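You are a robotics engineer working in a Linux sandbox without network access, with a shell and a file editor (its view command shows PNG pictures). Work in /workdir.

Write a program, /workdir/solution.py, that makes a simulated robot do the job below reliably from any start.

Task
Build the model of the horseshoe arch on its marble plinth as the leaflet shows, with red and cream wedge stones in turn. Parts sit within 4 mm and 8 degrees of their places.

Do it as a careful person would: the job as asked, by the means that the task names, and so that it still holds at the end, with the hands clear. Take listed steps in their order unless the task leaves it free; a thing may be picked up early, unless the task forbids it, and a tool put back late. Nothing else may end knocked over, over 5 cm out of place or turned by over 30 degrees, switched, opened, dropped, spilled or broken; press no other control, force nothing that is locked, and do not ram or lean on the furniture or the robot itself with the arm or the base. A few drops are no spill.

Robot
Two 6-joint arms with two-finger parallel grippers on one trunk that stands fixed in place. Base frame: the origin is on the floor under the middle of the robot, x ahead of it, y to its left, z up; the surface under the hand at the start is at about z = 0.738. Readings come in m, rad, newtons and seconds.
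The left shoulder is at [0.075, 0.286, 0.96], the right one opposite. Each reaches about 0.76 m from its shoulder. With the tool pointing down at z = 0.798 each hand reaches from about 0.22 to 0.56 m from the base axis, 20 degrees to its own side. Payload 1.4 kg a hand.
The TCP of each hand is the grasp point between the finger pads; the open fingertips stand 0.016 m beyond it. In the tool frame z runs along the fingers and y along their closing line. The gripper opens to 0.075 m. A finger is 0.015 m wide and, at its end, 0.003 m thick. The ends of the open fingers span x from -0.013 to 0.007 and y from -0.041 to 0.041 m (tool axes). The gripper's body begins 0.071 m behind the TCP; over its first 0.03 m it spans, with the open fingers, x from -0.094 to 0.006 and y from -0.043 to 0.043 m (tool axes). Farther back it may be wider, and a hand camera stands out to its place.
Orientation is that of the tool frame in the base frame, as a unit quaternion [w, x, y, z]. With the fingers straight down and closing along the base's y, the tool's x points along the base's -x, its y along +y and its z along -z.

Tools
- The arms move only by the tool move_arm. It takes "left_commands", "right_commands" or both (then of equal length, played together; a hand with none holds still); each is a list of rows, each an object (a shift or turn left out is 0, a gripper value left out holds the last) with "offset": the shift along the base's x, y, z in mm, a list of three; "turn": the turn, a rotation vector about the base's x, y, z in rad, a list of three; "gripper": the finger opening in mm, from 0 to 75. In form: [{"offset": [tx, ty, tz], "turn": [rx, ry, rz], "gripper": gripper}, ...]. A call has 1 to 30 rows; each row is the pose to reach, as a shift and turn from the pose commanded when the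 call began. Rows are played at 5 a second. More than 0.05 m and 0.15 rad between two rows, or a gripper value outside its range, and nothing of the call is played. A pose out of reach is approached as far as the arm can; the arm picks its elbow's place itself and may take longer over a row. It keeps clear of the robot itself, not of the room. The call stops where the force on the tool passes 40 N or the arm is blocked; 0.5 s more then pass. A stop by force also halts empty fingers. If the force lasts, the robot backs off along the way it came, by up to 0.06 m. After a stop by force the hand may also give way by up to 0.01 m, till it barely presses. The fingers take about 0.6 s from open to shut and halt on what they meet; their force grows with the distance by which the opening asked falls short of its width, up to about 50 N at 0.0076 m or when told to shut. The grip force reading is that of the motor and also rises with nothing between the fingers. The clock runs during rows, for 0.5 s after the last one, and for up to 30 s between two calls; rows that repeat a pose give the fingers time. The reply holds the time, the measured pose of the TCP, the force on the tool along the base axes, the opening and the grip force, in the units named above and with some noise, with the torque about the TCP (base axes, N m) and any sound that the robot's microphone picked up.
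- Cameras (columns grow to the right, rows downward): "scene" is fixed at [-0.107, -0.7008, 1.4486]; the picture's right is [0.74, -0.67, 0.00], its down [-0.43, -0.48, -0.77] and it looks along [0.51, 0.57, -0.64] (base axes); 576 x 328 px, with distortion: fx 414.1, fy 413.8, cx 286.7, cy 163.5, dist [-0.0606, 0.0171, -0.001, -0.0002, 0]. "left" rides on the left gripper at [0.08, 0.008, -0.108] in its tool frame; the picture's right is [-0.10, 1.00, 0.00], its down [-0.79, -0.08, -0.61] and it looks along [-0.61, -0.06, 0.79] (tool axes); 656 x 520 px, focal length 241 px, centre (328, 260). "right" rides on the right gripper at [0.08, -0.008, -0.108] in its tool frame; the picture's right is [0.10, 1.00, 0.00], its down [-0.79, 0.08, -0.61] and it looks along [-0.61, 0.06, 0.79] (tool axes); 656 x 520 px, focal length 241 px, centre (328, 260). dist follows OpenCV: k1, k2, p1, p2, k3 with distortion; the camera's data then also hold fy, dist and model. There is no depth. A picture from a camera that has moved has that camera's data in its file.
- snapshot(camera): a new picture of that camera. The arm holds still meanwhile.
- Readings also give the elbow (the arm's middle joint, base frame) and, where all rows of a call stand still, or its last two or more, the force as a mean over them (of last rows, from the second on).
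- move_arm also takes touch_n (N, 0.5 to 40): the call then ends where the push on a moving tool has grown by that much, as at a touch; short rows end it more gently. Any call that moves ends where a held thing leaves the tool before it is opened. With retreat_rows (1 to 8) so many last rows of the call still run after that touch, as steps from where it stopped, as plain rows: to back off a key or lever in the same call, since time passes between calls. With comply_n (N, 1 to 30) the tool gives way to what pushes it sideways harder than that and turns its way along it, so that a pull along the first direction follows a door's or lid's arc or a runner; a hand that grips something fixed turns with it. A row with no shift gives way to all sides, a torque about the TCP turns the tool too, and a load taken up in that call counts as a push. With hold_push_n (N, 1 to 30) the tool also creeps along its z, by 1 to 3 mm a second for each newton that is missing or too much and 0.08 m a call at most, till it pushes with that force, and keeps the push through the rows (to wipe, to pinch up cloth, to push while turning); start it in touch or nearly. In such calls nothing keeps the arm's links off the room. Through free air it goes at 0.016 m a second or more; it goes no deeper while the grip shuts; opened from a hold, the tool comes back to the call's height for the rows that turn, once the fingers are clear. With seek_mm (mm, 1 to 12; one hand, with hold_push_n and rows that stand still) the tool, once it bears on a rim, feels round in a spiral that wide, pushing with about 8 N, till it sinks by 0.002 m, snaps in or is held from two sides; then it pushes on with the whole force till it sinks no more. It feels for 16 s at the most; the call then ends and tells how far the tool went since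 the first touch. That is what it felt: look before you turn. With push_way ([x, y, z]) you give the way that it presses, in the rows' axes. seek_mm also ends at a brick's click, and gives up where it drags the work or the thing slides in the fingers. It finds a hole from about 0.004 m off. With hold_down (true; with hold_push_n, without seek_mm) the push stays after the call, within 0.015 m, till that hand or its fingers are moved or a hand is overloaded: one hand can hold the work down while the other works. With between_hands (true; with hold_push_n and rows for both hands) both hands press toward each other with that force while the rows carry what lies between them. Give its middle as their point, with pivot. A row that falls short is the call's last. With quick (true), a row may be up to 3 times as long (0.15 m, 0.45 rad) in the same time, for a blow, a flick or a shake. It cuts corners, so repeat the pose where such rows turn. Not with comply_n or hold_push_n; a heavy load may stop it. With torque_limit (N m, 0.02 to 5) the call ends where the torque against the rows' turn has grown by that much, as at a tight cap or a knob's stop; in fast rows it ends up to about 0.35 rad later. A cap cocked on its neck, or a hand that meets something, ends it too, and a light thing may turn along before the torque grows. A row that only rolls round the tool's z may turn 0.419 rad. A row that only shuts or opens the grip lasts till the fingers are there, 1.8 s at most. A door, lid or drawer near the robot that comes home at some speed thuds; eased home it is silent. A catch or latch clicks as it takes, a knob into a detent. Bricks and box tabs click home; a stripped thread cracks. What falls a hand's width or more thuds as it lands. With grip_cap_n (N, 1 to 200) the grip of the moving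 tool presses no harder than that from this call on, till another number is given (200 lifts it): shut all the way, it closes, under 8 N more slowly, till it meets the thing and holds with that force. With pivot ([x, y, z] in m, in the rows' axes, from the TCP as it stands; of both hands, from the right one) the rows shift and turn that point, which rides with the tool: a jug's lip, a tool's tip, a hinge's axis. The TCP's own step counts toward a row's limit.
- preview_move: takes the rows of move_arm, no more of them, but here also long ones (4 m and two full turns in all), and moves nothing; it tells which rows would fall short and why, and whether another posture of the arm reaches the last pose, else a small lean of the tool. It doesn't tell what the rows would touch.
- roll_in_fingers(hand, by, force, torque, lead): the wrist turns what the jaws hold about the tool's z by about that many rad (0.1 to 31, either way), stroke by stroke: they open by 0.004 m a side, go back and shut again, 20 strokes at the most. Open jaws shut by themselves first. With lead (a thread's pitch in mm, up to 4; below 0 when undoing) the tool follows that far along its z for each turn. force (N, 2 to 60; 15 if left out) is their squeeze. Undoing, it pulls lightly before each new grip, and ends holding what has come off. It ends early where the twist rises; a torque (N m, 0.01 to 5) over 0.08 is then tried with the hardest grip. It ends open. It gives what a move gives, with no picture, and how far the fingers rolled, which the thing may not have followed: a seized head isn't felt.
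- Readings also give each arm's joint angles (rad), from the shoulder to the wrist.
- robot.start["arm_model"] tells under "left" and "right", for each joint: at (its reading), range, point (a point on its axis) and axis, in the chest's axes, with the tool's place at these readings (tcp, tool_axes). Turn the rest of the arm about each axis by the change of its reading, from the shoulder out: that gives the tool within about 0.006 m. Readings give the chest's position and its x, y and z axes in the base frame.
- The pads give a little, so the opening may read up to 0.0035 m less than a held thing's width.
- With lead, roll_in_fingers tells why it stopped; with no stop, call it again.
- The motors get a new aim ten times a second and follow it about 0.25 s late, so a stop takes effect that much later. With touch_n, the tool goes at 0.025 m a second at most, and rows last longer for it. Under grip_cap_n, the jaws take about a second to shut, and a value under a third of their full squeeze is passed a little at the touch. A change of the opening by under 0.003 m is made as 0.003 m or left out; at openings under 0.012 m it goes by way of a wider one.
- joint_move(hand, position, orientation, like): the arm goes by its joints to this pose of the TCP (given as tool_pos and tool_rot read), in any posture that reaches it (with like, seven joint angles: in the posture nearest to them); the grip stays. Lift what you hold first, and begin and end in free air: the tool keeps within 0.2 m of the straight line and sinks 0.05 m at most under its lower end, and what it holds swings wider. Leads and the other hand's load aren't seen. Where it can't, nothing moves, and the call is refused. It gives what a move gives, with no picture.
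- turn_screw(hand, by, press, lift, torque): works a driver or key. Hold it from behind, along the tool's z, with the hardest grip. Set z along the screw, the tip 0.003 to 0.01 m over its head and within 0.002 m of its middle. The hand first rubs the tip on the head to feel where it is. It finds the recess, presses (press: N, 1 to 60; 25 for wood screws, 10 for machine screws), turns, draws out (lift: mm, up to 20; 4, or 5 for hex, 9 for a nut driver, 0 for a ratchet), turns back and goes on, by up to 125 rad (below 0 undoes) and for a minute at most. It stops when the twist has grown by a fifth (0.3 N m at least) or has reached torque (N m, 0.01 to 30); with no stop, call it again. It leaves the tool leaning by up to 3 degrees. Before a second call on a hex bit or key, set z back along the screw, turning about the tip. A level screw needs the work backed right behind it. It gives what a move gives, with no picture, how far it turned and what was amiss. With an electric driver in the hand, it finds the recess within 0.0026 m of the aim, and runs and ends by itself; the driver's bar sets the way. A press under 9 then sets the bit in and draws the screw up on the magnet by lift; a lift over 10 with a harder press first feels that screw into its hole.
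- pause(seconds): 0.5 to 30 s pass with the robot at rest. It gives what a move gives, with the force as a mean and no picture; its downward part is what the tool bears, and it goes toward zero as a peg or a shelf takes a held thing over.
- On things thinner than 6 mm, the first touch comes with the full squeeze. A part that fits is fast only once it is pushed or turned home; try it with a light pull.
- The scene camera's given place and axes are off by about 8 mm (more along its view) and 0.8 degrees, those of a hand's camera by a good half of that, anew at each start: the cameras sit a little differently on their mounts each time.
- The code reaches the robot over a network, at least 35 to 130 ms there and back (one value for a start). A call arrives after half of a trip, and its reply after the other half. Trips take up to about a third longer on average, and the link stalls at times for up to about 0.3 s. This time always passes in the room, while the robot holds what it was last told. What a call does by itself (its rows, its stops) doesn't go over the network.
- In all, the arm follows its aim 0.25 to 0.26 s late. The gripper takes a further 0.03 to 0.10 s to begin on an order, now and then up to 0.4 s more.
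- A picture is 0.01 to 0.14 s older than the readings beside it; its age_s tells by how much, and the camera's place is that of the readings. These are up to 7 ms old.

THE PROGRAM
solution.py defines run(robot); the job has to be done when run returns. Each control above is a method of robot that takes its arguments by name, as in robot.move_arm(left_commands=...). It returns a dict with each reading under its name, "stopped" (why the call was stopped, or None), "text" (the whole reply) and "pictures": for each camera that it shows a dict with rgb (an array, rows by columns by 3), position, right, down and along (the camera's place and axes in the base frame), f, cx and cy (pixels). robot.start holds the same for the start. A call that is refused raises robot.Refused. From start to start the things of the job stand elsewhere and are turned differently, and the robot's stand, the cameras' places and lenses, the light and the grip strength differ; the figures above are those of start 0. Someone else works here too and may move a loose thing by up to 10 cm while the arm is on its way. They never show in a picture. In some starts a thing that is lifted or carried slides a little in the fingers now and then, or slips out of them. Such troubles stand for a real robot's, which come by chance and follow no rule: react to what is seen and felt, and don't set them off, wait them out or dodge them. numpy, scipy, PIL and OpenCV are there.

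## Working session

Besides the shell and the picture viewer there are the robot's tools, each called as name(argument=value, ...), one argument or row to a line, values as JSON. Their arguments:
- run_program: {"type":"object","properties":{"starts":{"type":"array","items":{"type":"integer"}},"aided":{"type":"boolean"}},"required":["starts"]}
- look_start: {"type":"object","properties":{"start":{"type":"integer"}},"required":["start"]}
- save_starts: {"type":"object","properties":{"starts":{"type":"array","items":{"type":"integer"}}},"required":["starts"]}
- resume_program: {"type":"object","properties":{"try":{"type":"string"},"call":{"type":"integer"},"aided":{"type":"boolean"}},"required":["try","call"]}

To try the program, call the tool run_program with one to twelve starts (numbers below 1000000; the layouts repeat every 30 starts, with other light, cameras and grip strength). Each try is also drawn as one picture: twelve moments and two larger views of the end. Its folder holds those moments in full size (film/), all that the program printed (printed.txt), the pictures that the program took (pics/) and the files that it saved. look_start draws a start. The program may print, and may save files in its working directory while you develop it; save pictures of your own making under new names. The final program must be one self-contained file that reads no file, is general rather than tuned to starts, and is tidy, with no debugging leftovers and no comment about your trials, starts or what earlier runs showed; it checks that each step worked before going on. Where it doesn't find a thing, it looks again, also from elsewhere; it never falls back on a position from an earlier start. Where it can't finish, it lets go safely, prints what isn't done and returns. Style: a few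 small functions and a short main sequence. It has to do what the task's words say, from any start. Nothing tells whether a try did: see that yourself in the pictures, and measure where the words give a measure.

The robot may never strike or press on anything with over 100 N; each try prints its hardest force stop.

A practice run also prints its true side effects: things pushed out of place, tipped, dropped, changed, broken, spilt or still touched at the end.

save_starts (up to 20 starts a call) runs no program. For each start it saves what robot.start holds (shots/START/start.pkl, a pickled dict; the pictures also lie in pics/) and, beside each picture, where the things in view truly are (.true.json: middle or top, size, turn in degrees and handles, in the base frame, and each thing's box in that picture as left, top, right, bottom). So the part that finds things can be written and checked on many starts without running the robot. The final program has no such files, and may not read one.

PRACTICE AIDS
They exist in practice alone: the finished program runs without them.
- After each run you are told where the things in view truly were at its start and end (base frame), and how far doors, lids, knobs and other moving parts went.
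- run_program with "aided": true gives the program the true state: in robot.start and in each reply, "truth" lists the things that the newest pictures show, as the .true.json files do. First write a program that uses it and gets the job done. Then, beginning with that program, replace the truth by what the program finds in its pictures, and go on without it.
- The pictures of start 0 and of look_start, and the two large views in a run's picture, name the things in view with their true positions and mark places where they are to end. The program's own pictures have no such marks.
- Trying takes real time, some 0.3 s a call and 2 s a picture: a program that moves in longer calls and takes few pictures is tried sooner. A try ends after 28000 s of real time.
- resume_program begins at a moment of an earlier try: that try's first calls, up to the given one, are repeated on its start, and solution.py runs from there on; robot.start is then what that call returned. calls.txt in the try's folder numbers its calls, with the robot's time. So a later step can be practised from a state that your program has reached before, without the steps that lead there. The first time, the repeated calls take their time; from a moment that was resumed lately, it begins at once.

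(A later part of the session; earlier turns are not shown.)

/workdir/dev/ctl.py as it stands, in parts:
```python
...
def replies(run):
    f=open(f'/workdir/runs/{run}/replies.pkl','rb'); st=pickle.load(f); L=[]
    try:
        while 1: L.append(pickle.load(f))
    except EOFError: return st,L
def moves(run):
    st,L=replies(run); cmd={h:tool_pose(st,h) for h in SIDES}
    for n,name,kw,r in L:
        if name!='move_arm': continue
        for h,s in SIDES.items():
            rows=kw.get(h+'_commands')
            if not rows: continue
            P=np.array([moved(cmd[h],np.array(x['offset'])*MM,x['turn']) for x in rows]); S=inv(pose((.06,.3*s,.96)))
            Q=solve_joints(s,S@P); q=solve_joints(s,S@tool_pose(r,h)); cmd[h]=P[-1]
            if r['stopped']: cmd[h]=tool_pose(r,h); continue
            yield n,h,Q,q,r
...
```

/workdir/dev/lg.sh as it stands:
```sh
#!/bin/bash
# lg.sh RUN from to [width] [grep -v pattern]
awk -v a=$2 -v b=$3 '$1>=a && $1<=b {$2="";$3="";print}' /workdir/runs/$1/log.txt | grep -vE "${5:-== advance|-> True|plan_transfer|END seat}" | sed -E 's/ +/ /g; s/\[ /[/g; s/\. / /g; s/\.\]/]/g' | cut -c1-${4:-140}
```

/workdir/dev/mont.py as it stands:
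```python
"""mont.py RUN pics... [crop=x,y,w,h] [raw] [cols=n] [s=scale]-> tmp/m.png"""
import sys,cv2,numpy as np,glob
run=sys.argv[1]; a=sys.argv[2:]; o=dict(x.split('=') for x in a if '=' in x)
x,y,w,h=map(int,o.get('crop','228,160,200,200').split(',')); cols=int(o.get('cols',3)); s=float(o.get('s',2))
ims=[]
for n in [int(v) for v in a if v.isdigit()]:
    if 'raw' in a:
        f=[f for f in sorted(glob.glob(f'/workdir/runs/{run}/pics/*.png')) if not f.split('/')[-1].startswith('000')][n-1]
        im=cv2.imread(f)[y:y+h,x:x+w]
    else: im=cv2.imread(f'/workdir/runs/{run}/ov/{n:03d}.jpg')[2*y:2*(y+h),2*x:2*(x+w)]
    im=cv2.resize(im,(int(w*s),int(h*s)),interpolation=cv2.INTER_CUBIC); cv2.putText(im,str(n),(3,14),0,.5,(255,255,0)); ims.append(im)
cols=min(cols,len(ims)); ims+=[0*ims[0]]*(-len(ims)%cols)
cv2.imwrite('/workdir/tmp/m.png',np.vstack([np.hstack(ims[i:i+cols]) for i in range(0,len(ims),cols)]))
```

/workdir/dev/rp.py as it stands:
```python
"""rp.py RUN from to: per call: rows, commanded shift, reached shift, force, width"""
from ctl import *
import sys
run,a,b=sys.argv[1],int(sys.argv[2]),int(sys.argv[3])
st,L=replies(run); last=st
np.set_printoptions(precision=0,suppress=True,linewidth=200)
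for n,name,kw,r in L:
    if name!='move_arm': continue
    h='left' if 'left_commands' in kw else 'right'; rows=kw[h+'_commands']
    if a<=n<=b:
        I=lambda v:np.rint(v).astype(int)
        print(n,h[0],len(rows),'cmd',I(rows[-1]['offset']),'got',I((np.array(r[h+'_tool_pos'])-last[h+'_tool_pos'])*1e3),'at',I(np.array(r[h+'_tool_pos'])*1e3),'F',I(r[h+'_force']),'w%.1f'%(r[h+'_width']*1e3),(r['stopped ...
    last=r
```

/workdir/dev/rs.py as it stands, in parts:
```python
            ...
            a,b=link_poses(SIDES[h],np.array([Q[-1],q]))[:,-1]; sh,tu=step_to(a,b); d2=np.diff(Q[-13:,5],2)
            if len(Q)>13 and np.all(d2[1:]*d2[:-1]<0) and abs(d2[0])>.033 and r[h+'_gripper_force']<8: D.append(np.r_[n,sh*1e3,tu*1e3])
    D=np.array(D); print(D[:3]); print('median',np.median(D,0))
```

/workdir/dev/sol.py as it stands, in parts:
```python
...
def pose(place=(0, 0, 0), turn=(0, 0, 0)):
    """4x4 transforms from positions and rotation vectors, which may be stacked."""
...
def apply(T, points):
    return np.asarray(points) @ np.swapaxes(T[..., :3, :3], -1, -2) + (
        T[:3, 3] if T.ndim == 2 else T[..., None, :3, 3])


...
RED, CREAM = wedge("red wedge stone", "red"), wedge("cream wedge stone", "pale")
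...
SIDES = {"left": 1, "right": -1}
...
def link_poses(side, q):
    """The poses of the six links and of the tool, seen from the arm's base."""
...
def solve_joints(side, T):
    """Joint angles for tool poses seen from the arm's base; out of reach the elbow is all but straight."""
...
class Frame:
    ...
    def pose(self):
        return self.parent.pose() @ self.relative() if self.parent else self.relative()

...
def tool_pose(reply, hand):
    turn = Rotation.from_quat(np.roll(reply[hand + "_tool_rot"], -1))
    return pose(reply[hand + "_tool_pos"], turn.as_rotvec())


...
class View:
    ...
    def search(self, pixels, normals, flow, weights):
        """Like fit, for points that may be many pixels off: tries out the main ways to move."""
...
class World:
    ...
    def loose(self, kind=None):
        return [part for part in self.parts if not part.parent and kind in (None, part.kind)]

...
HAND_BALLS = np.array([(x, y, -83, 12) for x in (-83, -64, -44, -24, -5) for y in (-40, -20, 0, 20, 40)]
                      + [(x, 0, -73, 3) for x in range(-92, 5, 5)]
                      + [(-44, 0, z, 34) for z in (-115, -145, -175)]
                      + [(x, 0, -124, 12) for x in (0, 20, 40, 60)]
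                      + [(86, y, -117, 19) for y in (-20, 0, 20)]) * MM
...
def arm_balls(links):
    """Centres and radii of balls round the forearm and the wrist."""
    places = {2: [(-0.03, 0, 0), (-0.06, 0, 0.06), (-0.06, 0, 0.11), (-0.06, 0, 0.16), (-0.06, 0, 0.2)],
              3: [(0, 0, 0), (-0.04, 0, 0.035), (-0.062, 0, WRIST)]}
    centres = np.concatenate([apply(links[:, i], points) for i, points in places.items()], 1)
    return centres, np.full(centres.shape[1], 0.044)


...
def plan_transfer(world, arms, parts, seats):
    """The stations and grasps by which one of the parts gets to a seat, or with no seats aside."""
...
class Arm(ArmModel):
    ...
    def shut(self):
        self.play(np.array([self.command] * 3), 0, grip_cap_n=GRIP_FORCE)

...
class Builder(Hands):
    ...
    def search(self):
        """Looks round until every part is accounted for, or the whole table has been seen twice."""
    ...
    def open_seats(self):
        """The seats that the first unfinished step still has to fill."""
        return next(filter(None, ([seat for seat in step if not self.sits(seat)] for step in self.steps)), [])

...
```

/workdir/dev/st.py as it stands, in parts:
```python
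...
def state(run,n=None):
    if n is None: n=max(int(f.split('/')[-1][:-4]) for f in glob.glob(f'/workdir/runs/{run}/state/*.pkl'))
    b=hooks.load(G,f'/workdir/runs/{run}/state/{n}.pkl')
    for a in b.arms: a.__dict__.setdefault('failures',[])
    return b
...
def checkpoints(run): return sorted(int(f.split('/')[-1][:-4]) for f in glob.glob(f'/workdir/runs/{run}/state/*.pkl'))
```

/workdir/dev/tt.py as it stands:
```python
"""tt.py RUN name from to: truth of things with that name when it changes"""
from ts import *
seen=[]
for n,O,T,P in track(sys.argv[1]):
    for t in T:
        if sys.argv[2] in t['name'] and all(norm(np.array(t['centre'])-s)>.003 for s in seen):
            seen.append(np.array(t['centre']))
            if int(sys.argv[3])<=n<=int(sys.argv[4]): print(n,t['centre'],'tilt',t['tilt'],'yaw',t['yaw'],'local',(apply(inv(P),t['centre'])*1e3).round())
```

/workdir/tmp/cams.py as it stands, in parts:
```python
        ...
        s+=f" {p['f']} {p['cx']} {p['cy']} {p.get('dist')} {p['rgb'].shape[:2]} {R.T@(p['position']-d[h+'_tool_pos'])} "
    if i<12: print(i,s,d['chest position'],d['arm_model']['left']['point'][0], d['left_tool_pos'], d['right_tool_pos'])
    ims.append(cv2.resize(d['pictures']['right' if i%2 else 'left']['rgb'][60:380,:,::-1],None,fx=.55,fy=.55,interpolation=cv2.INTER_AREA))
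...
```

```bash
cd /workdir/dev && ./lg.sh 021_start74 20 170 150 'END seat|== adv|-> True|advance_to|pic[0-9]|plan_transfer' | head -50
```

```text
24 -> [[St(cream [346 -111 788]) St(cream [434 -234 751])] [1201]]
24 place St(cream [434 -234 751]) 1201 right tilt 2 grip [0.6 -0.1 3.7] w30 cost 3.0 q [15 37 107 34 88 -73]
31 set_aside red[396 -158]
31 -> [[St(red [396 -158 751]) St(red [494 -174 751])] [613]]
31 pick St(red [396 -158 751]) 613 right tilt 2 grip [0 0 4] w30 cost 1.5 q [25 39 104 34 89 -11]
39 -> [[St(red [395 -158 788]) St(red [398 -174 751])] [1201]]
39 place St(red [398 -174 751]) 1201 right tilt 2 grip [0.3 -0.1 4.1] w30 cost 3.0 q [26 35 111 32 88 -63]
41 find_plinth
46 find_plinth
46 pull_rod -0.072 [-29 -19 0]
58 !! SETBACK the hand does not get to its place
58 PRINT Setback: the hand does not get to its place
58 draw_plinth_near
58 set_aside red[398 -174]
58 -> [[St(red [398 -174 751]) St(red [494 -174 751])] [613]]
58 pick St(red [398 -174 751]) 613 right tilt 2 grip [0 0 4] w30 cost 1.5 q [26 35 111 32 88 -61]
60 find_plinth
68 find_plinth
68 -> [[St(red [397 -173 790]) St(red [398 -174 751])] [1201]]
68 place St(red [398 -174 751]) 1201 right tilt 2 grip [3 0 4.4] w30 cost 3.0 q [26 35 111 32 88 -63]
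70 find_plinth
75 find_plinth
75 pull_rod 0.072 [-29 -19 0]
87 !! SETBACK the hand does not get to its place
87 PRINT Setback: the hand does not get to its place
87 draw_plinth_near
87 set_aside red[398 -174]
87 -> [[St(red [398 -174 751]) St(red [494 -174 751])] [613]]
87 pick St(red [398 -174 751]) 613 right tilt 2 grip [0 0 4] w30 cost 1.5 q [26 35 110 32 88 -63]
99 !! SETBACK the hand does not get to its place
99 PRINT Setback: the hand does not get to its place
99 draw_plinth_near
99 set_aside red[398 -174]
99 -> [[St(red [398 -174 751]) St(red [494 -174 751])] [649]]
99 pick St(red [398 -174 751]) 649 right tilt 14 grip [0 0 4] w30 cost 1.6 q [6 32 121 24 76 98]
111 -> [[St(red [397 -174 788]) St(red [398 -174 751])] [1201]]
111 place St(red [398 -174 751]) 1201 right tilt 14 grip [0.9 -0.3 3.5] w30 cost 3.1 q [36 35 115 29 103 -83]
114 find_plinth
119 find_plinth
119 pull_rod 0.072 [-29 -19 0]
133 fetch_shut_in
133 -> [[St(foot [570 -100 738]) St(foot [432 -72 760])] [183]]
133 pick St(foot [570 -100 738]) 183 right tilt 18 grip [0 0 7.5] w38 cost 2.0 q [31 63 64 46 106 -109]
145 -> [[St(foot [568 -100 771]) St(foot [432 -72 760])] [361]]
145 place St(foot [432 -72 760]) 361 right tilt 19 grip [-0.3 -0.6 6.4] w38 cost 3.6 q [19 46 93 41 71 89]
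161 inspect []
161 arch
161 -> [[] []]
161 make_room foot[662 338]
161 blockers [left right] foot[662 338]
```

```bash
cd /workdir/dev && export OMP_NUM_THREADS=1 && ./lg.sh 021_start74 39 58 130 | grep -E "pic|pull"; ./lg.sh 021_start74 88 99 130 | grep pic; python rp.py 021_start74 47 57 | cut -c1-200; python rp.py 021_start80 26 32 | cut -c1-220;  python - <<'E'
from ctl import *
st,L=replies('021_start80')
for n,name,kw,r in L:
    if n in(27,30): print(n,[l for l in r['text'].split('\n') if 'short' in l], r['stopped'])
E
```

```text
39 pic15 r off [-1.2 -0.3 -2.9] [-1 3 4] w29.5 n18 mar 0.73/0.1 red 0.84/0.7 cre 0.83/1.0 load [0.1 -0.1 -0.1 -4.2 3.4 -0.8]
41 pic16 r off [0.4 -1.5 -1.7] [-2 6 -4] w29.5 n18 mar 0.47/0.3 red 0.86/0.7 cre 0.70/1.0 load [0 -0.1 0 -3.3 3.9 0.4]
46 pic17 r off [-0.1 -0.1 -1.8] [-2 3 -0] w43.5 n18 mar 0.48/0.3 red 0.74/1.0 cre 0.74/1.0
46 pull_rod -0.072 [-29 -19 0]
48 pic18 r off [-1.9 2.8 3.1] [3 -4 7] w29.5 n18 mar 0.74/0.4 cre 0.70/0.9 cap 0.72/1.0
51 pic19 r off [1.8 2.9 5.6] [9 -13 -0] w29.5 n18 mar 0.66/0.4 sha 0.43/0.3 cre 0.75/1.0
53 pic20 r off [2 3.1 5.6] [11 -15 0] w29.5 n18 mar 0.67/0.4 sha 0.42/0.3 cre 0.79/1.0
55 pic21 r off [1.7 2.6 5.5] [9 -12 1] w29.5 n18 mar 0.64/0.4 sha 0.41/0.3 cre 0.73/1.0
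57 pic22 r off [0.9 1.8 5 ] [4 -8 -3] w29.5 n18 mar 0.69/0.4 sha 0.39/0.4 cre 0.76/1.0
58 pick St(red [398 -174 751]) 613 right tilt 2 grip [0 0 4] w30 cost 1.5 q [26 35 111 32 88 -61]
89 pic34 r off [-3.8 -0.8 -6.6] [-36 -1 10] w43.5 n18 mar 0.50/0.3 red 0.76/1.0 cre 0.80/1.0
92 pic35 r off [-2.4 -1.4 -8 ] [-33 -0 7] w43.5 n18 mar 0.24/0.1 red 0.73/1.0 cre 0.80/1.0
94 pic36 r off [-3.2 -2.1 -7.9] [-32 3 5] w43.5 n18 mar 0.25/0.1 red 0.78/1.0 cre 0.80/1.0
96 pic37 r off [-2.8 -1.2 -7.6] [-25 6 5] w43.5 n18 mar 0.26/0.1 red 0.74/1.0 cre 0.80/1.0
98 pic38 r off [-1.6 -1.2 -6.1] [-22 2 7] w43.5 n18 mar 0.28/0.1 red 0.75/1.0 cre 0.79/1.0
99 pick St(red [398 -174 751]) 649 right tilt 14 grip [0 0 4] w30 cost 1.6 q [6 32 121 24 76 98]
47 r 20 cmd [146 230 135] got [145 231 139] at [535  56 946] F [-7 -6 -1] w29.5  
49 r 30 cmd [   1   -1 -136] got [   4    2 -133] at [539  58 812] F [ 4  5 -1] w29.5  
50 r 7 cmd [-2  2 -2] got [ 0  0 -1] at [538  58 811] F [-3 -2  3] w29.5  
52 r 14 cmd [0 0 0] got [0 1 1] at [538  59 812] F [1 0 0] w29.5  
54 r 14 cmd [0 0 0] got [ 0 -1 -1] at [538  58 811] F [-1  0  0] w29.5  
56 r 14 cmd [-1 -1 -2] got [-1  0  0] at [537  58 811] F [-2 -1  2] w29.5  
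26 l 30 cmd [-101 -515 -189] got [-101 -518 -186] at [ 294 -106  825] F [0 2 3] w53.0  
27 l 3 cmd [-16 -12  -9] got [-6 -5 -5] at [ 288 -111  820] F [-2  7  1] w53.0  
29 l 9 cmd [-1  1  0] got [-1  1 -1] at [ 287 -110  819] F [ 1 -1  0] w53.0  
30 l 20 cmd [ -1  -1 -40] got [0 0 0] at [ 287 -110  819] F [-1 -1  0] w53.0  
32 l 14 cmd [0 0 0] got [ 0  1 -1] at [ 286 -109  818] F [ 0 -2  0] w53.0  
27 ["left hand out of reach, approached as far as the arm can: row 2 (row 2: the arm would meet the robot's body; short by 0.009 m and 0.035 rad)"] None
30 ["left hand out of reach, approached as far as the arm can: row 1 (row 1: the arm would meet the robot's body; short by 0.007 m and 0.0 rad)"] None
```

```bash
cd /workdir/dev && export OMP_NUM_THREADS=1 && python - <<'E'
from ctl import *
import glob
for d in sorted(glob.glob('/workdir/runs/0[012]*')):
    run=d.split('/')[-1]
    try: st,L=replies(run)
    except Exception: continue
    t=0;k=0
    for n,name,kw,r in L:
        for l in r['text'].split('\n'):
            if 'out of reach' in l and name=='move_arm':
                k+=1
                if k<4: print(run,n,len(kw.get('left_commands') or kw['right_commands']),'rows %.1fs'%(r['time']-t),r['stopped'],l.split('can: ')[1][:230])
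        t=r.get('time',t)
E
./lg.sh 021_start83 136 156 150
```

```text
019_start61 217 20 rows 1.0s None row 2 (row 2: the arm would meet the robot's body; short by 0.006 m and 0.0 rad)
019_start61 224 19 rows 5.0s None row 15 (row 15: joint 4 at its end (1 is at the shoulder); short by 0.024 m and 0.105 rad)
019_start61 225 10 rows 0.7s stopped in row 2 (left hand): the held thing left the tool; the commanded pose is now the measured one row 1 (row 1: joint 4 at its end (1 is at the shoulder); short by 0.004 m and 0.0 rad)
021_start80 27 3 rows 1.0s None row 2 (row 2: the arm would meet the robot's body; short by 0.009 m and 0.035 rad)
021_start80 30 20 rows 0.9s None row 1 (row 1: the arm would meet the robot's body; short by 0.007 m and 0.0 rad)
021_start80 32 14 rows 1.6s None row 3 (row 3: the arm would meet the robot's body; short by 0.004 m and 0.017 rad)
021_start83 140 20 rows 0.9s None row 2 (row 2: the arm would meet the robot's body; short by 0.005 m and 0.017 rad)
021_start83 149 30 rows 6.5s None row 24 (row 24: joint 4 at its end (1 is at the shoulder); short by 0.01 m and 0.07 rad)
021_start83 150 10 rows 0.9s None row 1 (row 1: joint 4 at its end (1 is at the shoulder); short by 0.019 m and 0.017 rad)
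136 pic53 l off [-1.4 -0.5 -4.6] [3 9 0] w55.1 n18 mar 0.66/0.7 cap 0.85/0.9 sha 0.55/0.5
136 inspect []
136 arch
136 -> [[St(capital [222 392 738]) St(capital [449 -21 846])] [56]]
136 pick St(capital [222 392 738]) 56 left tilt 24 grip [-0 0 15] w41 cost 1.6 q [-21 10 154 18 112 99]
138 pic54 l off [0.8 -1.1 1.2] [-3 -0 2] w55.1 n18 cap 0.73/1.0 tym 0.67/0.4
141 pic55 l off [0.9 0.1 35.1] [5 1 -1] w55.1 n18 cap 0.75/1.0 tym 0.65/0.4
143 pic56 l off [0.6 0.1 32.7] [7 7 1] w55.1 n18 cap 0.75/1.0 tym 0.64/0.3
145 pic57 l off [0.5 -0.1 32.4] [4 10 -1] w55.1 n18 cap 0.73/1.0 tym 0.66/0.4
147 pic58 l off [0.9 -0.6 32.2] [4 12 0] w55.1 n18 cap 0.76/1.0 tym 0.68/0.4
148 !! SETBACK the hand does not get to its place
148 PRINT Setback: the hand does not get to its place
148 -> [[St(capital [222 393 738]) St(capital [449 -21 846])] [56]]
148 pick St(capital [222 393 738]) 56 left tilt 24 grip [0 -0 15] w41 cost 1.7 q [-42 7 157 12 65 -88]
150 !! SETBACK the arm fell short
150 PRINT Setback: the arm fell short
150 -> [[St(capital [222 393 738]) St(capital [449 -21 846])] [56]]
150 pick St(capital [222 393 738]) 56 left tilt 24 grip [0 0 15] w41 cost 1.8 q [-22 3 162 2 111 64]
152 pic59 l off [-0.1 -0.2 6.1] [7 14 -0] w55.1 n18 cap 0.76/1.0 tym 0.90/0.7
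155 pic60 l off [-0.7 -0.7 5.2] [7 14 1] w55.1 n18 cap 0.74/1.0 red 0.73/0.2
```

```bash
cd /workdir/dev && export OMP_NUM_THREADS=1 && cat > fold.py <<'E'
from ctl import *
import glob
def balls(h,q):
    L=pose((.06,.3*SIDES[h],.96))@link_poses(SIDES[h],q); return np.r_[apply(L[-1],HAND_BALLS[:,:3]),arm_balls(L[None])[0][0]],np.r_[HAND_BALLS[:,3],arm_balls(L[None])[1]]
for run,m,h in (('021_start80',30,'left'),('021_start83',140,'left'),('019_start61',217,'left')):
    r=[l[3] for l in replies(run)[1] if l[0]==m][0]
    q=solve_joints(SIDES[h],inv(pose((.06,.3*SIDES[h],.96)))@tool_pose(r,h)); c,rad=balls(h,q)
    print(run,np.degrees(q).round(),r['right_tool_pos'],r['right_elbow'],r['left_elbow'])
    print(*[(c[i]*1e3).round() for i in np.argsort(c[:,0]-rad)[:7]])
R=[]
for d in sorted(glob.glob('/workdir/runs/0[12][189]_*')):
    run=d.split('/')[-1]
    try: M=list(moves(run))
    except Exception: continue
    for n,h,Q,q,r in M:
        c,rad=balls(h,q); d=norm(c[:,:2],axis=1)-rad; R.append((round(d.min(),3),run[-2:],n,(c[d.argmin()]*1e3).round()))
R.sort(key=lambda r:r[0]); seen=set()
for r in R:
    k=(r[1],r[2]//15)
    if k not in seen and len(seen)<6: seen.add(k); print(*r)
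E
python fold.py
```

```text
021_start80 [ 74.  47.  82.  47. 112. -91.] [0.1978, -0.5014, 1.0376] [0.0619, -0.3029, 1.2239] [0.12, 0.095, 1.1401]
[ 125.   77. 1163.] [ 144.   14. 1148.] [ 155.  -23. 1116.] [ 165.  -60. 1084.] [ 174.  -90. 1059.] [ 184. -123. 1030.] [ 182. -129.  964.]
021_start83 [-21.   0. 151.  29. 113.  99.] [0.2148, -0.4941, 1.0231] [0.067, -0.3092, 1.2239] [0.08, 0.3079, 1.2242]
[ 105.  317. 1238.] [ 156.  337. 1200.] [ 178.  345. 1156.] [ 201.  354. 1112.] [172. 409. 900.] [181. 394. 893.] [ 219.  361. 1077.]
019_start61 [ -4. -13. 161.  -8.  95.   6.] [0.1906, -0.5247, 1.0265] [0.059, -0.298, 1.2231] [0.0209, 0.2969, 1.2171]
[  46.  299. 1233.] [ 103.  303. 1198.] [ 130.  305. 1156.] [ 156.  307. 1114.] [ 177.  309. 1080.] [ 201.  310. 1041.] [177. 319. 863.]
0.1 80 29 [ 144.   14. 1148.]
0.1 80 30 [ 144.   14. 1148.]
0.102 70 550 [ 138.   49. 1180.]
0.105 62 1046 [ 146.  -31. 1189.]
0.106 75 971 [ 147.  -32. 1220.]
0.107 68 457 [ 146.  -38. 1172.]
```

```bash
cd /workdir/dev && ./lg.sh 021_start81 0 1700 130 'END seat|== adv|-> True|advance_to|pic[0-9]|plan_transfer|inspect|arch|look_at|-> \[\[St|pick St' | awk '{print}' | sed -E 's/ grip.*//' | awk 'NR>18 && NR<62' | cut -c1-110; ./lg.sh 021_start81 0 40 130 | grep -A1 plan_stand
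```

```text
279 find_plinth
285 find_plinth
285 place St(red [508 35 918]) 600 left tilt 32
309 place St(cream [484 -100 943]) 1201 right tilt 30
327 find_plinth
330 place St(cream [507 27 943]) 1201 right tilt 47
351 place St(red [504 10 962]) 1201 right tilt 50
374 place St(red [509 242 751]) 600 left tilt 28
389 place St(red [485 182 751]) 600 left tilt 32
404 place St(red [485 182 751]) 600 left tilt 32
419 place St(red [509 242 751]) 600 left tilt 27
434 place St(red [485 182 751]) 600 left tilt 32
449 place St(red [485 182 751]) 600 left tilt 32
464 place St(red [485 182 751]) 600 left tilt 27
479 place St(red [509 242 751]) 600 left tilt 26
496 place St(red [485 182 751]) 600 left tilt 32
511 place St(red [485 182 751]) 600 left tilt 33
528 place St(red [485 182 751]) 600 left tilt 33
543 place St(red [485 182 751]) 600 left tilt 32
558 place St(red [485 182 751]) 600 left tilt 32
573 place St(red [485 182 751]) 600 left tilt 32
588 place St(red [485 182 751]) 600 left tilt 32
603 place St(red [485 182 751]) 600 left tilt 32
618 place St(red [485 182 751]) 600 left tilt 32
633 place St(red [485 182 751]) 600 left tilt 32
648 place St(red [485 182 751]) 600 left tilt 32
663 place St(red [485 182 751]) 600 left tilt 32
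678 place St(red [485 182 751]) 600 left tilt 32
693 place St(red [485 182 751]) 600 left tilt 32
708 place St(red [485 182 751]) 600 left tilt 32
723 place St(red [485 182 751]) 600 left tilt 32
738 place St(red [485 182 751]) 600 left tilt 32
753 place St(red [485 182 751]) 600 left tilt 32
768 place St(red [485 182 751]) 600 left tilt 32
783 place St(red [485 182 751]) 600 left tilt 32
798 place St(red [485 182 751]) 600 left tilt 32
813 place St(red [485 182 751]) 600 left tilt 32
828 place St(red [485 182 751]) 600 left tilt 32
843 place St(red [485 182 751]) 600 left tilt 32
858 place St(red [485 182 751]) 600 left tilt 32
873 place St(red [485 182 751]) 600 left tilt 33
888 place St(red [485 182 751]) 600 left tilt 32
903 place St(red [485 182 751]) 600 left tilt 32
19 plan_stand [left right]
19 fetch_shut_in
```

```bash
cd /workdir/dev && export OMP_NUM_THREADS=1 && ./lg.sh 021_start81 362 404 150 'END seat|== adv|-> True|advance_to|pic[0-9]|inspect|arch|look_at' | head -14; cat > t81.py <<'E'
from st import *
b=state('021_start81',int(sys.argv[1])); w=b.world
print([w.belief.mean[a.offsets]*1e3 for a in b.arms])
seats=b.open_seats(); held=[a.load for a in b.arms if a.load]
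S,C=plan_transfer(w,b.arms,held or w.loose(RED),seats)
print([(s.pose[:3,3]*1e3).round() for s in S],C,[s.costs.min(2).ravel()[c] for s,c in zip(S[1:],C)])
E
python t81.py 374
```

```text
365 plan_transfer [left right] [red[576 231] red[580 -291]] [seat13]
365 -> [[St(red [576 231 751]) St(red [437 -202 757]) St(red [488 -83 962])] [51 658]]
365 pick St(red [576 231 751]) 51 left tilt 26 grip [0 0 4] w30 cost 2.0 q [-5 75 45 61 64 87]
374 plan_transfer [left right] [red[575 232]] [seat13]
374 -> [[St(red [575 232 784]) St(red [509 242 751]) St(red [365 -94 751]) St(red [488 -84 962])] [600 11 774]]
374 place St(red [509 242 751]) 600 left tilt 28 grip [0.2 -0.1 3.5] w30 cost 3.2 q [-8 60 77 47 62 81]
381 plan_transfer [left right] [red[509 242] red[580 -291]] [seat13]
381 -> [[St(red [509 242 751]) St(red [437 -202 757]) St(red [487 -84 962])] [52 658]]
381 pick St(red [509 242 751]) 52 left tilt 32 grip [0 0 4] w30 cost 1.7 q [-9 62 75 48 58 80]
389 plan_transfer [left right] [red[508 242]] [seat13]
389 -> [[St(red [508 242 788]) St(red [485 182 751]) St(red [365 -94 751]) St(red [487 -84 962])] [600 11 774]]
389 place St(red [485 182 751]) 600 left tilt 32 grip [1.1 0 2.4] w30 cost 3.2 q [-2 56 89 36 57 88]
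396 plan_transfer [left right] [red[486 182] red[580 -291]] [seat13]
396 -> [[St(red [486 182 751]) St(red [437 -202 757]) St(red [487 -84 962])] [52 779]]
[array([-13. ,  10.5,  -0.9,  25.2,   5.1, -21.8]), array([ 20.7,   9.1,   3. , -47.1,  15.3, -50.1])]
[array([575., 232., 784.]), array([497., 302., 751.]), array([488., -84., 962.])] [np.int64(600), np.int64(403)] [np.float32(3.165136), np.float32(6.533612)]
```

```bash
cd /workdir/dev && export OMP_NUM_THREADS=1 && cat > slips.py <<'E'
from ctl import *
import glob,re
for d in sorted(glob.glob('/workdir/runs/0[12]*')):
    run=d.split('/')[-1]
    try: st,L=replies(run)
    except Exception: continue
    t0=0;k=0
    for n,name,kw,r in L:
        if name!='move_arm': continue
        h='left' if 'left_commands' in kw else 'right'
        if 'grip_cap_n' in kw: t0=r['time']; p0=np.array(r[h+'_tool_pos']); w=r[h+'_width']; k+=1; f=r[h+'_gripper_force']
        if r['stopped'] and 'left the tool' in r['stopped']:
            print(run,n,'grip#',k,'w%.0f f%.0f'%(w*1e3,f),'after %.1fs'%(r['time']-t0),re.search(r'row \d+',r['stopped']).group(0),'of',len(kw[h+'_commands']),(np.array(r[h+'_tool_pos'])-p0)*1e3)
E
python slips.py; python tt.py 021_start76 tymp 200 700 | head -5
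```

```text
018_start61 65 grip# 2 w38 f21 after 5.8s row 7 of 12 [-63.9   6.1 164.2]
018_start64 263 grip# 12 w40 f24 after 2.5s row 7 of 7 [-1.  -0.8 37.8]
018_start69 130 grip# 5 w41 f22 after 5.4s row 6 of 12 [ 77.1  69.3 129.2]
019_start61 225 grip# 9 w37 f21 after 7.8s row 2 of 10 [ 166.6 -284.7  268.1]
019_start62 237 grip# 12 w41 f21 after 7.0s row 6 of 14 [-49.3 137.2 103.2]
019_start63 309 grip# 15 w30 f22 after 6.0s row 5 of 29 [-12.6   7.3  65.4]
019_start63 632 grip# 29 w30 f21 after 10.2s row 1 of 15 [ 2.9  0.1 43.3]
019_start67 132 grip# 5 w41 f22 after 6.7s row 4 of 13 [ 37.3 -84.1  88.4]
019_start69 540 grip# 21 w30 f23 after 8.8s row 11 of 15 [-155.4   68.2  -76.8]
021_start76 216 grip# 9 w37 f21 after 7.0s row 6 of 16 [-41.4 -94.4 162.2]
021_start79 77 grip# 3 w23 f21 after 2.1s row 7 of 7 [ 3.4  0.3 38.7]
021_start79 163 grip# 7 w41 f21 after 5.4s row 5 of 12 [  7.9   4.  160.1]
021_start79 321 grip# 14 w30 f22 after 3.6s row 7 of 7 [ 1.6  1.4 44. ]
021_start79 565 grip# 24 w30 f22 after 5.6s row 1 of 30 [ 0.6 -1.5 39.9]
021_start84 482 grip# 20 w30 f22 after 1.8s row 7 of 7 [-0.4 -2.  37.5]
215 [0.382, 0.243, 0.816] tilt 1 yaw 75.0 local [-292. -103.   78.]
220 [0.815, 0.67, 0.016] tilt 90 yaw -119.0 local [-711.  337. -722.]
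```

```bash
cd /workdir/dev && export OMP_NUM_THREADS=1 && ./lg.sh 021_start78 55 70 140 'END seat|== adv|-> True|plan_transfer|-> \[\[St|PRINT' | sed -E 's/ n1[0-9] / /; s/load.*//' | tail -9; ./lg.sh 021_start82 36 47 140 'END seat|== adv|-> True|plan_transfer|-> \[\[St|PRINT' | sed -E 's/ n1[0-9] / /; s/load.*//' | grep -E "place|pic" | tail -6;  python ts.py 021_start75 480 700; python ts.py 021_start78 600 1300; python ts.py 021_start83 400 800
```

```text
61 pic25 r off [-0.1 0.6 1.1] [1 -4 -1] w37.4 mar 0.85/0.4 foo 0.68/0.9 cre 0.84/1.0 
61 advance_to right [0 0 130] [0 0 1000] 0.0035
63 pic26 r off [0.3 1.1 3.3] [2 -9 -1] w37.4 mar 0.93/0.4 foo 0.69/0.9 cre 0.81/1.0 
63 advance_to right [0 0 20] [0 0 1000] 0.004
65 pic27 r off [1.1 1.6 8.8] [9 -8 -1] w37.4 mar 0.74/0.4 foo 0.77/0.8 cre 0.84/0.5 
67 pic28 r off [1.3 1.8 9.6] [9 -7 -2] w37.4 mar 0.78/0.4 foo 0.77/0.8 cre 0.86/0.5 
67 -> False
69 !! SETBACK the column foot did not go in
69 place St(foot [472 61 760]) 361 right tilt 42 grip [-0.9 1.3 8.2] w37 cost 4.6 q [45 49 92 -0 105 19]
36 pic15 r off [1.2 -2.2 0.6] [3 2 -2] w37.6 mar 0.75/0.6 foo 0.65/0.9 cre 0.77/0.8 
38 pic16 r off [-0.3 -0.2 -0.4] [-0 2 5] w37.6 mar 0.80/0.6 foo 0.66/0.9 cre 0.78/1.0 
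40 pic17 r off [0.2 0.3 2.5] [1 -4 4] w37.6 mar 0.79/0.6 foo 0.67/0.9 cre 0.79/1.0 
42 pic18 r off [1.1 0.2 10.2] [-2 -14 -1] w37.8 mar 0.61/0.8 foo 0.71/0.8 cre 0.78/1.0 
44 pic19 r off [1.1 0.4 11 ] [-5 -17 -3] w37.6 mar 0.65/0.8 foo 0.73/0.8 cre 0.78/1.0 
46 place St(foot [463 74 760]) 361 right tilt 42 grip [0.2 -0.5 8.4] w38 cost 4.1 q [46 48 93 -5 97 7]
@516 s16(-1,0,0)y-1 @520 s9(2,0,1)y-1 @550 s13(1,0,0) @562 s11(3,-1,0) @564 s9(4,0,1) 
@613 s17(2,1,10)t1 @615 s17(1,2,11)t1y-1 @617 s17(0,1,7)t1y-1 @623 s17(1,2,11)t1y-1 @627 s17(0,1,7)t1y-1 @633 s17(2,1,9)t1y-1 @635 s17(1,3,8)t1y-1 @637 s17(-1,4,7)t2 @641 s17(1,0,12)t1y-1 @643 s17(0,0,7)t1y-1 @647 s10(-1,1,1) s11(2,0,-1) @649 s17(1,3,12)t1y-1 @651 s17(-1,4,7)t2y-1 @657 s17(1,-2,13)t1y-1 @661 s17(-1,0,6)t1y-1 @663 s12(-1,1,-1) @667 s17(0,1,9)t1y-1 @669 s17(0,1,6)t1y-1 @674 s17(0,0,0)y-1 @727 s15(2,-1,13) @729 s15(2,0,5) @734 s15(2,0,0) @756 s16(-1,1,0) @760 s9(4,-1,1) @764 s10(-3,1,1) @806 s11(4,0,-1) @912 s10(0,1,1)t-1y-1 @988 s9(11,-1,7)y1 @990 s9(-1,-1,3)t1y4 @995 s9(0,-1,1)y-1 @1032 s11(7,-1,9)y1 @1034 s11(9,0,10)y1 @1036 s11(2,0,2)y1 @1041 s11(0,0,0)y-1 @1055 s13(6,2,12)y1 @1057 s13(4,0,11)t1 @1059 s13(0,-1,3) @1066 s13(0,0,0) @1103 s16(0,0,11)t-1 @1105 s16(0,0,5)t-1 @1110 s16(0,-1,0)y1 @1155 s15(3,0,11) @1157 s15(2,2,7) @1161 s9(0,0,1)y-3 s16(0,1,0)y1 @1163 s8(-1,0,1) s9(0,-1,1)y-1 s15(2,1,10) @1165 s15(-1,0,5) @1170 s15(0,0,0)y-1 @1191 s10(-2,1,1)y-1 @1241 s16(-2,1,0) @1248 s9(2,0,1)y-1 
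@403 s16(1,-4,13)t-1 @405 s16(1,-2,3)t-1y-1 @410 s16(1,-2,1) @441 s15(2,-1,13) @443 s15(2,-1,2) @448 s15(2,-2,0) @484 s12(1,-2,0) @510 s11(2,-1,0) s16(1,0,0) @514 s10(-3,-1,1)y-1 s14(-2,-1,1)y-1 s16(-2,-1,0)y-1 @516 s10(-6,-1,1)y-1 s14(-5,-1,1)y-1 s16(-5,-1,-1)y-1 @518 s14(-7,-1,1)y-1 @522 s10(-8,-1,1)y-1 @524 s10(-10,0,1) s14(-9,0,0)y-1 s16(-8,0,-3)y-1 @540 s10(-12,-1,1)y-1 s14(-11,-1,0)y-1 s16(-10,-1,-3)y-1 @558 s15(2,0,0) @572 s13(2,0,0) @577 s17(-10,-2,5)t35y-4 @595 s10(-10,-1,1)y2 s14(-7,0,-1)y2 s16(-8,0,-3)y1 @639 s14(-4,0,-4)y1 @686 s10(1,-1,1) s14(1,0,1) @698 s16(-1,0,12) @700 s16(-1,0,4) @705 s16(0,0,0) @743 s17(0,-1,12) @745 s17(1,0,13) @747 s17(2,0,3) @752 s17(1,-1,0) 
```

```bash
cd /workdir/dev && F='END seat|== adv|-> True|-> False|plan_transfer|-> \[\[St|PRINT|look_at|advance_to|inspect|find_plinth'; ./lg.sh 021_start83 448 560 400 "$F" | sed -E 's/ n1[0-9] / /; s/load \[([^ ]+ [^ ]+ [^ ]+).*/L\1/; s/mar [0-9.\/]+ //; s/ w[0-9.]+//; s/\] \[[-0-9 ]+\]/]/' | cut -c1-150 | head -48
```

```text
448 pic171 l off [1 0.6 0 ] cre 0.86/0.7 red 0.50/0.3
450 pic172 l off [1 0.4 -1.5] cre 0.75/0.7 red 0.84/0.6
450 arch s8[0.5,-1.5,0.5]0m116 s9[1.,-1.3,0.6]0m89 s10[0.9,-1.4,0.3]0m88 s11[0.8,-1.4,0.3]0m84 s12[1.,-1.8,-0.,]1m90 s13[0.4,-1.4,-0.3]1m89 s14[0.8,-1
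450 pick St(red [567 -139 751] wide) 652 right tilt 32 grip [0 0 4] cost 4.1 q [2 77 46 57 57 102]
453 pic173 r off [0.3 -0 1.8] red 0.82/1.0 sha 0.12/0.3 LOW foot[449 -22]
453 !! SETBACK the red wedge stone is not where it was
453 pick St(red [560 -134 751]) 911 right tilt 26 grip [-3 0 0] cost 4.5 q [21 67 55 43 105 16]
455 pic174 r off [-2.3 0.6 -1.7] red 0.83/1.0
458 pic175 r off [2.1 -1 0.7] red 0.62/1.0
459 !! SETBACK the red wedge stone is not where it was
459 pick St(red [565 -139 751] wide) 649 right tilt 14 grip [0 0 4] cost 5.4 q [8 75 40 66 75 106]
461 pic176 r off [0.4 -1.7 -0.2] red 0.17/1.0 foo 0.13/0.3 LOW red[565 -139]
461 !! SETBACK the red wedge stone is not where it was
461 pick St(red [558 -134 751]) 605 right tilt 50 grip [0 0 4] cost 3.9 q [6 81 33 69 39 -84]
464 pic177 r off [3 -3.5 1.4] red 0.22/1.0 sha 0.21/0.7 LOW leaflet[685 140] foot[434 -8] foot[433 135] red[558 -134] shaft[434 -9]
467 pic178 r off [0.7 -1.8 -2.4] red 0.95/1.0 foo 0.71/1.0
469 pic179 r off [-1.3 0.8 -2.5] red 0.93/1.0 foo 0.70/0.9
472 pic180 r off [0.8 2 3 ] red 0.93/0.8 sha 0.62/1.0 LOW leaflet[685 140] L0.6 0 0.9
472 place St(red [398 -205 751]) 1201 right tilt 49 grip [1.3 0 3.1] cost 3.4 q [31 42 110 34 138 95]
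475 pic181 r off [0.1 -0.1 0.9] red 0.81/0.8 L0.5 0 0.9
480 pic182 r off [-0.6 -0.3 -0.8] red 0.34/1.0 LOW red[398 -205]
480 draw_plinth_near
480 plan_stand [left right]
480 fetch_shut_in
480 pick St(red [398 -205 751]) 7 left tilt 38 grip [0 0 4] cost 1.7 q [56 62 68 9 85 -3]
484 pic183 l off [-1 0.5 3.4] red 0.81/1.0
487 pic184 l off [-0.5 -0.4 1 ] red 0.86/1.0
490 pic185 l off [-0.7 0.8 -4.5] red 0.91/0.8 L-0.4 0 0
490 place St(red [422 323 751]) 600 left tilt 38 grip [-0.8 0 4.4] cost 3.2 q [-17 32 123 12 52 -74]
492 pic186 l off [1.7 0 3.6] red 0.91/0.8 foo 0.11/0.4 L-0.3 0 -0
497 pic187 l off [-1.3 -1.1 -1.3] red 0.75/1.0
497 pick St(red [422 324 751]) 413 left tilt 38 grip [-5 0 11] cost 2.2 q [-30 42 120 16 51 88]
499 pic188 l off [0.9 -2.1 3.3] red 0.78/1.0 foo 0.09/0.4
502 pic189 l off [0.1 0.3 0.2] red 0.76/1.0
505 pic190 l off [-0.6 -0.8 -0.2] red 0.88/0.7 foo 0.10/0.3 L0.2 0.1 -0.2
505 place St(red [434 60 980]) 600 left tilt 42 grip [-4.9 -0.1 11.2] cost 3.6 q [21 23 78 58 49 -62]
508 pic191 l off [1.1 1.7 3.4] red 0.86/0.7 cre 0.07/0.7 LOW cream[432 85] red[432 107] L0.1 0.1 -0.3
510 pic192 l off [-0.9 -15.9 24.6] red 0.78/0.7 cre 0.10/0.7 LOW cream[432 85] red[432 107] L0 0.1 -0.3
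512 pic193 l off [-0.8 -15.7 24.3] red 0.80/0.7 cre 0.10/0.7 LOW cream[432 85] red[432 107] L0 0.1 -0.4
514 pic194 l off [-0.1 -4.7 5.1] red 0.62/0.4 cre 0.14/0.7 LOW cream[432 85] red[432 107] L0 0.1 -0.3
516 pic195 l off [0.4 -2.9 2.1] red 0.56/0.5 cre 0.13/0.7 LOW cream[431 124] cream[432 85] red[432 107] L0 0.1 -0.3
518 pic196 l off [0.2 -2.5 4.3] red 0.46/0.5 cre 0.10/0.7 LOW cream[431 124] cream[432 85] red[432 107] L0 0.1 -0.3
520 pic197 l off [0.4 -2.5 5.2] red 0.46/0.5 cre 0.12/0.7 LOW cream[431 124] cream[432 85] red[432 107] L0 0.1 -0.3
522 pic198 l off [0.3 -2.4 6.1] red 0.46/0.5 cre 0.12/0.7 LOW cream[431 124] cream[432 85] red[432 107] L-0 0.1 -0.3
524 pic199 l off [-0.6 -0.1 -0.8] red 0.62/0.4 cre 0.14/0.7 LOW cream[432 85] red[432 107] L-0.1 0.1 -0.3
526 pic200 l off [0 -0.3 4.5] red 0.47/0.5 cre 0.12/0.7 LOW cream[431 124] cream[432 85] red[432 107] L-0.1 0.1 -0.3
528 pic201 l off [0.3 -0.2 5.3] red 0.47/0.5 cre 0.11/0.7 LOW cream[431 124] cream[432 85] red[432 107] L-0.1 0.1 -0.2
530 pic202 l off [0.3 -0.4 6.1] red 0.47/0.5 cre 0.13/0.7 LOW cream[431 124] cream[432 85] red[432 107] L-0.1 0.1 -0.2
```

```bash
cd /workdir/dev && export OMP_NUM_THREADS=1 && ./lg.sh 021_start83 448 512 400 | grep -E "pic[0-9]|find_pl" | sed -E 's/ off.*n1[0-9] / /; s/ (red|cre|foo|sha|LOW).*//' | tr '\n' ';'; cat > t83.py <<'E'
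from st import *
run='021_start83'
for n in [c for c in checkpoints(run) if 400<c<620]:
    b=state(run,n); w=b.world; print(n,w.plinth.pose()[:3,3]*1e3,w.leaflet.pose()[:2,3]*1e3,(w.belief.mean[b.arms[1].offsets]*1e3).round(),(w.belief.mean[b.arms[1].base.slot]*1e3).round())
E
echo; python t83.py; python mont.py 021_start83 173 176 177 180 crop=0,0,656,400 s=0.8 cols=2
```

```text
448 pic171 l mar 0.66/0.0;450 pic172 l mar 0.97/0.2;453 find_plinth;453 pic173 r mar 0.22/0.3;455 pic174 r mar 0.24/0.1;458 pic175 r mar 0.52/0.1;461 pic176 r mar 0.41/0.2;464 pic177 r mar 0.66/0.5;467 find_plinth;467 pic178 r mar 0.44/0.4;469 find_plinth;469 pic179 r mar 0.46/0.4;472 pic180 r mar 0.64/0.5;475 pic181 r;480 pic182 r;484 pic183 l;487 pic184 l;490 pic185 l;492 find_plinth;492 pic186 l mar 0.12/0.3;497 find_plinth;497 pic187 l mar 0.13/0.4;499 pic188 l mar 0.16/0.2;502 pic189 l mar 0.04/0.1;505 pic190 l mar 0.14/0.2;508 pic191 l mar 0.02/0.1;510 pic192 l;512 pic193 l;
412 [449.   50.1 738. ] [707.1 139.9] [ 11.   4.  -2. -81.  21. -47.] [-26.  -0.   9.   2.  -9.  -5.]
420 [449.2  49.9 738. ] [707.1 139.8] [ 12.   3.  -0. -81.  21. -47.] [-26.  -0.   9.   2. -10.  -5.]
427 [449.   49.9 738. ] [707.  139.8] [ 12.   3.   0. -80.  21. -47.] [-26.   0.   9.   2. -10.  -5.]
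437 [449.   49.8 738. ] [706.9 139.8] [ 12.   3.   0. -80.  21. -48.] [-26.   0.   9.   2. -10.  -5.]
450 [448.9  49.9 738. ] [707.  139.7] [ 12.   3.   0. -80.  21. -47.] [-26.   0.   9.   2. -10.  -5.]
453 [448.9  49.9 738. ] [707.1 139.8] [ 12.   3.   0. -80.  21. -47.] [-26.   0.   9.   2.  -9.  -5.]
459 [448.4  50.3 738. ] [706.6 140.2] [ 10.   3.   1. -82.  21. -45.] [-25.  -0.   9.   2.  -9.  -5.]
461 [448.4  50.3 738. ] [706.6 140.2] [ 10.   4.   1. -82.  22. -45.] [-25.  -0.   9.   2.  -9.  -5.]
472 [433.5  61.4 738. ] [706.6 140.2] [  9.   7.   2. -83.  24. -46.] [-25.  -0.   8.   3.  -8.  -5.]
480 [433.5  61.4 738. ] [706.6 140.2] [  9.   7.   2. -83.  24. -46.] [-25.  -0.   8.   3.  -8.  -5.]
490 [433.7  60.8 738. ] [706.7 139.7] [  9.   7.   2. -83.  24. -46.] [-25.  -1.   8.   3.  -8.  -4.]
497 [433.7  60.5 738. ] [706.7 139.6] [ 10.   7.   2. -83.  24. -46.] [-25.  -1.   8.   3.  -8.  -4.]
505 [433.7  60.5 738. ] [706.7 139.6] [  9.   7.   2. -83.  24. -46.] [-25.  -1.   8.   3.  -8.  -4.]
587 [435.3  59.3 738. ] [705.4 138.1] [  9.   8.  -1. -85.  24. -44.] [-25.  -1.   8.   3.  -8.  -4.]
603 [435.8  58.6 738. ] [706. 142.] [ 11.   8.  -2. -86.  23. -44.] [-26.  -0.   9.   2.  -8.  -4.]
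```

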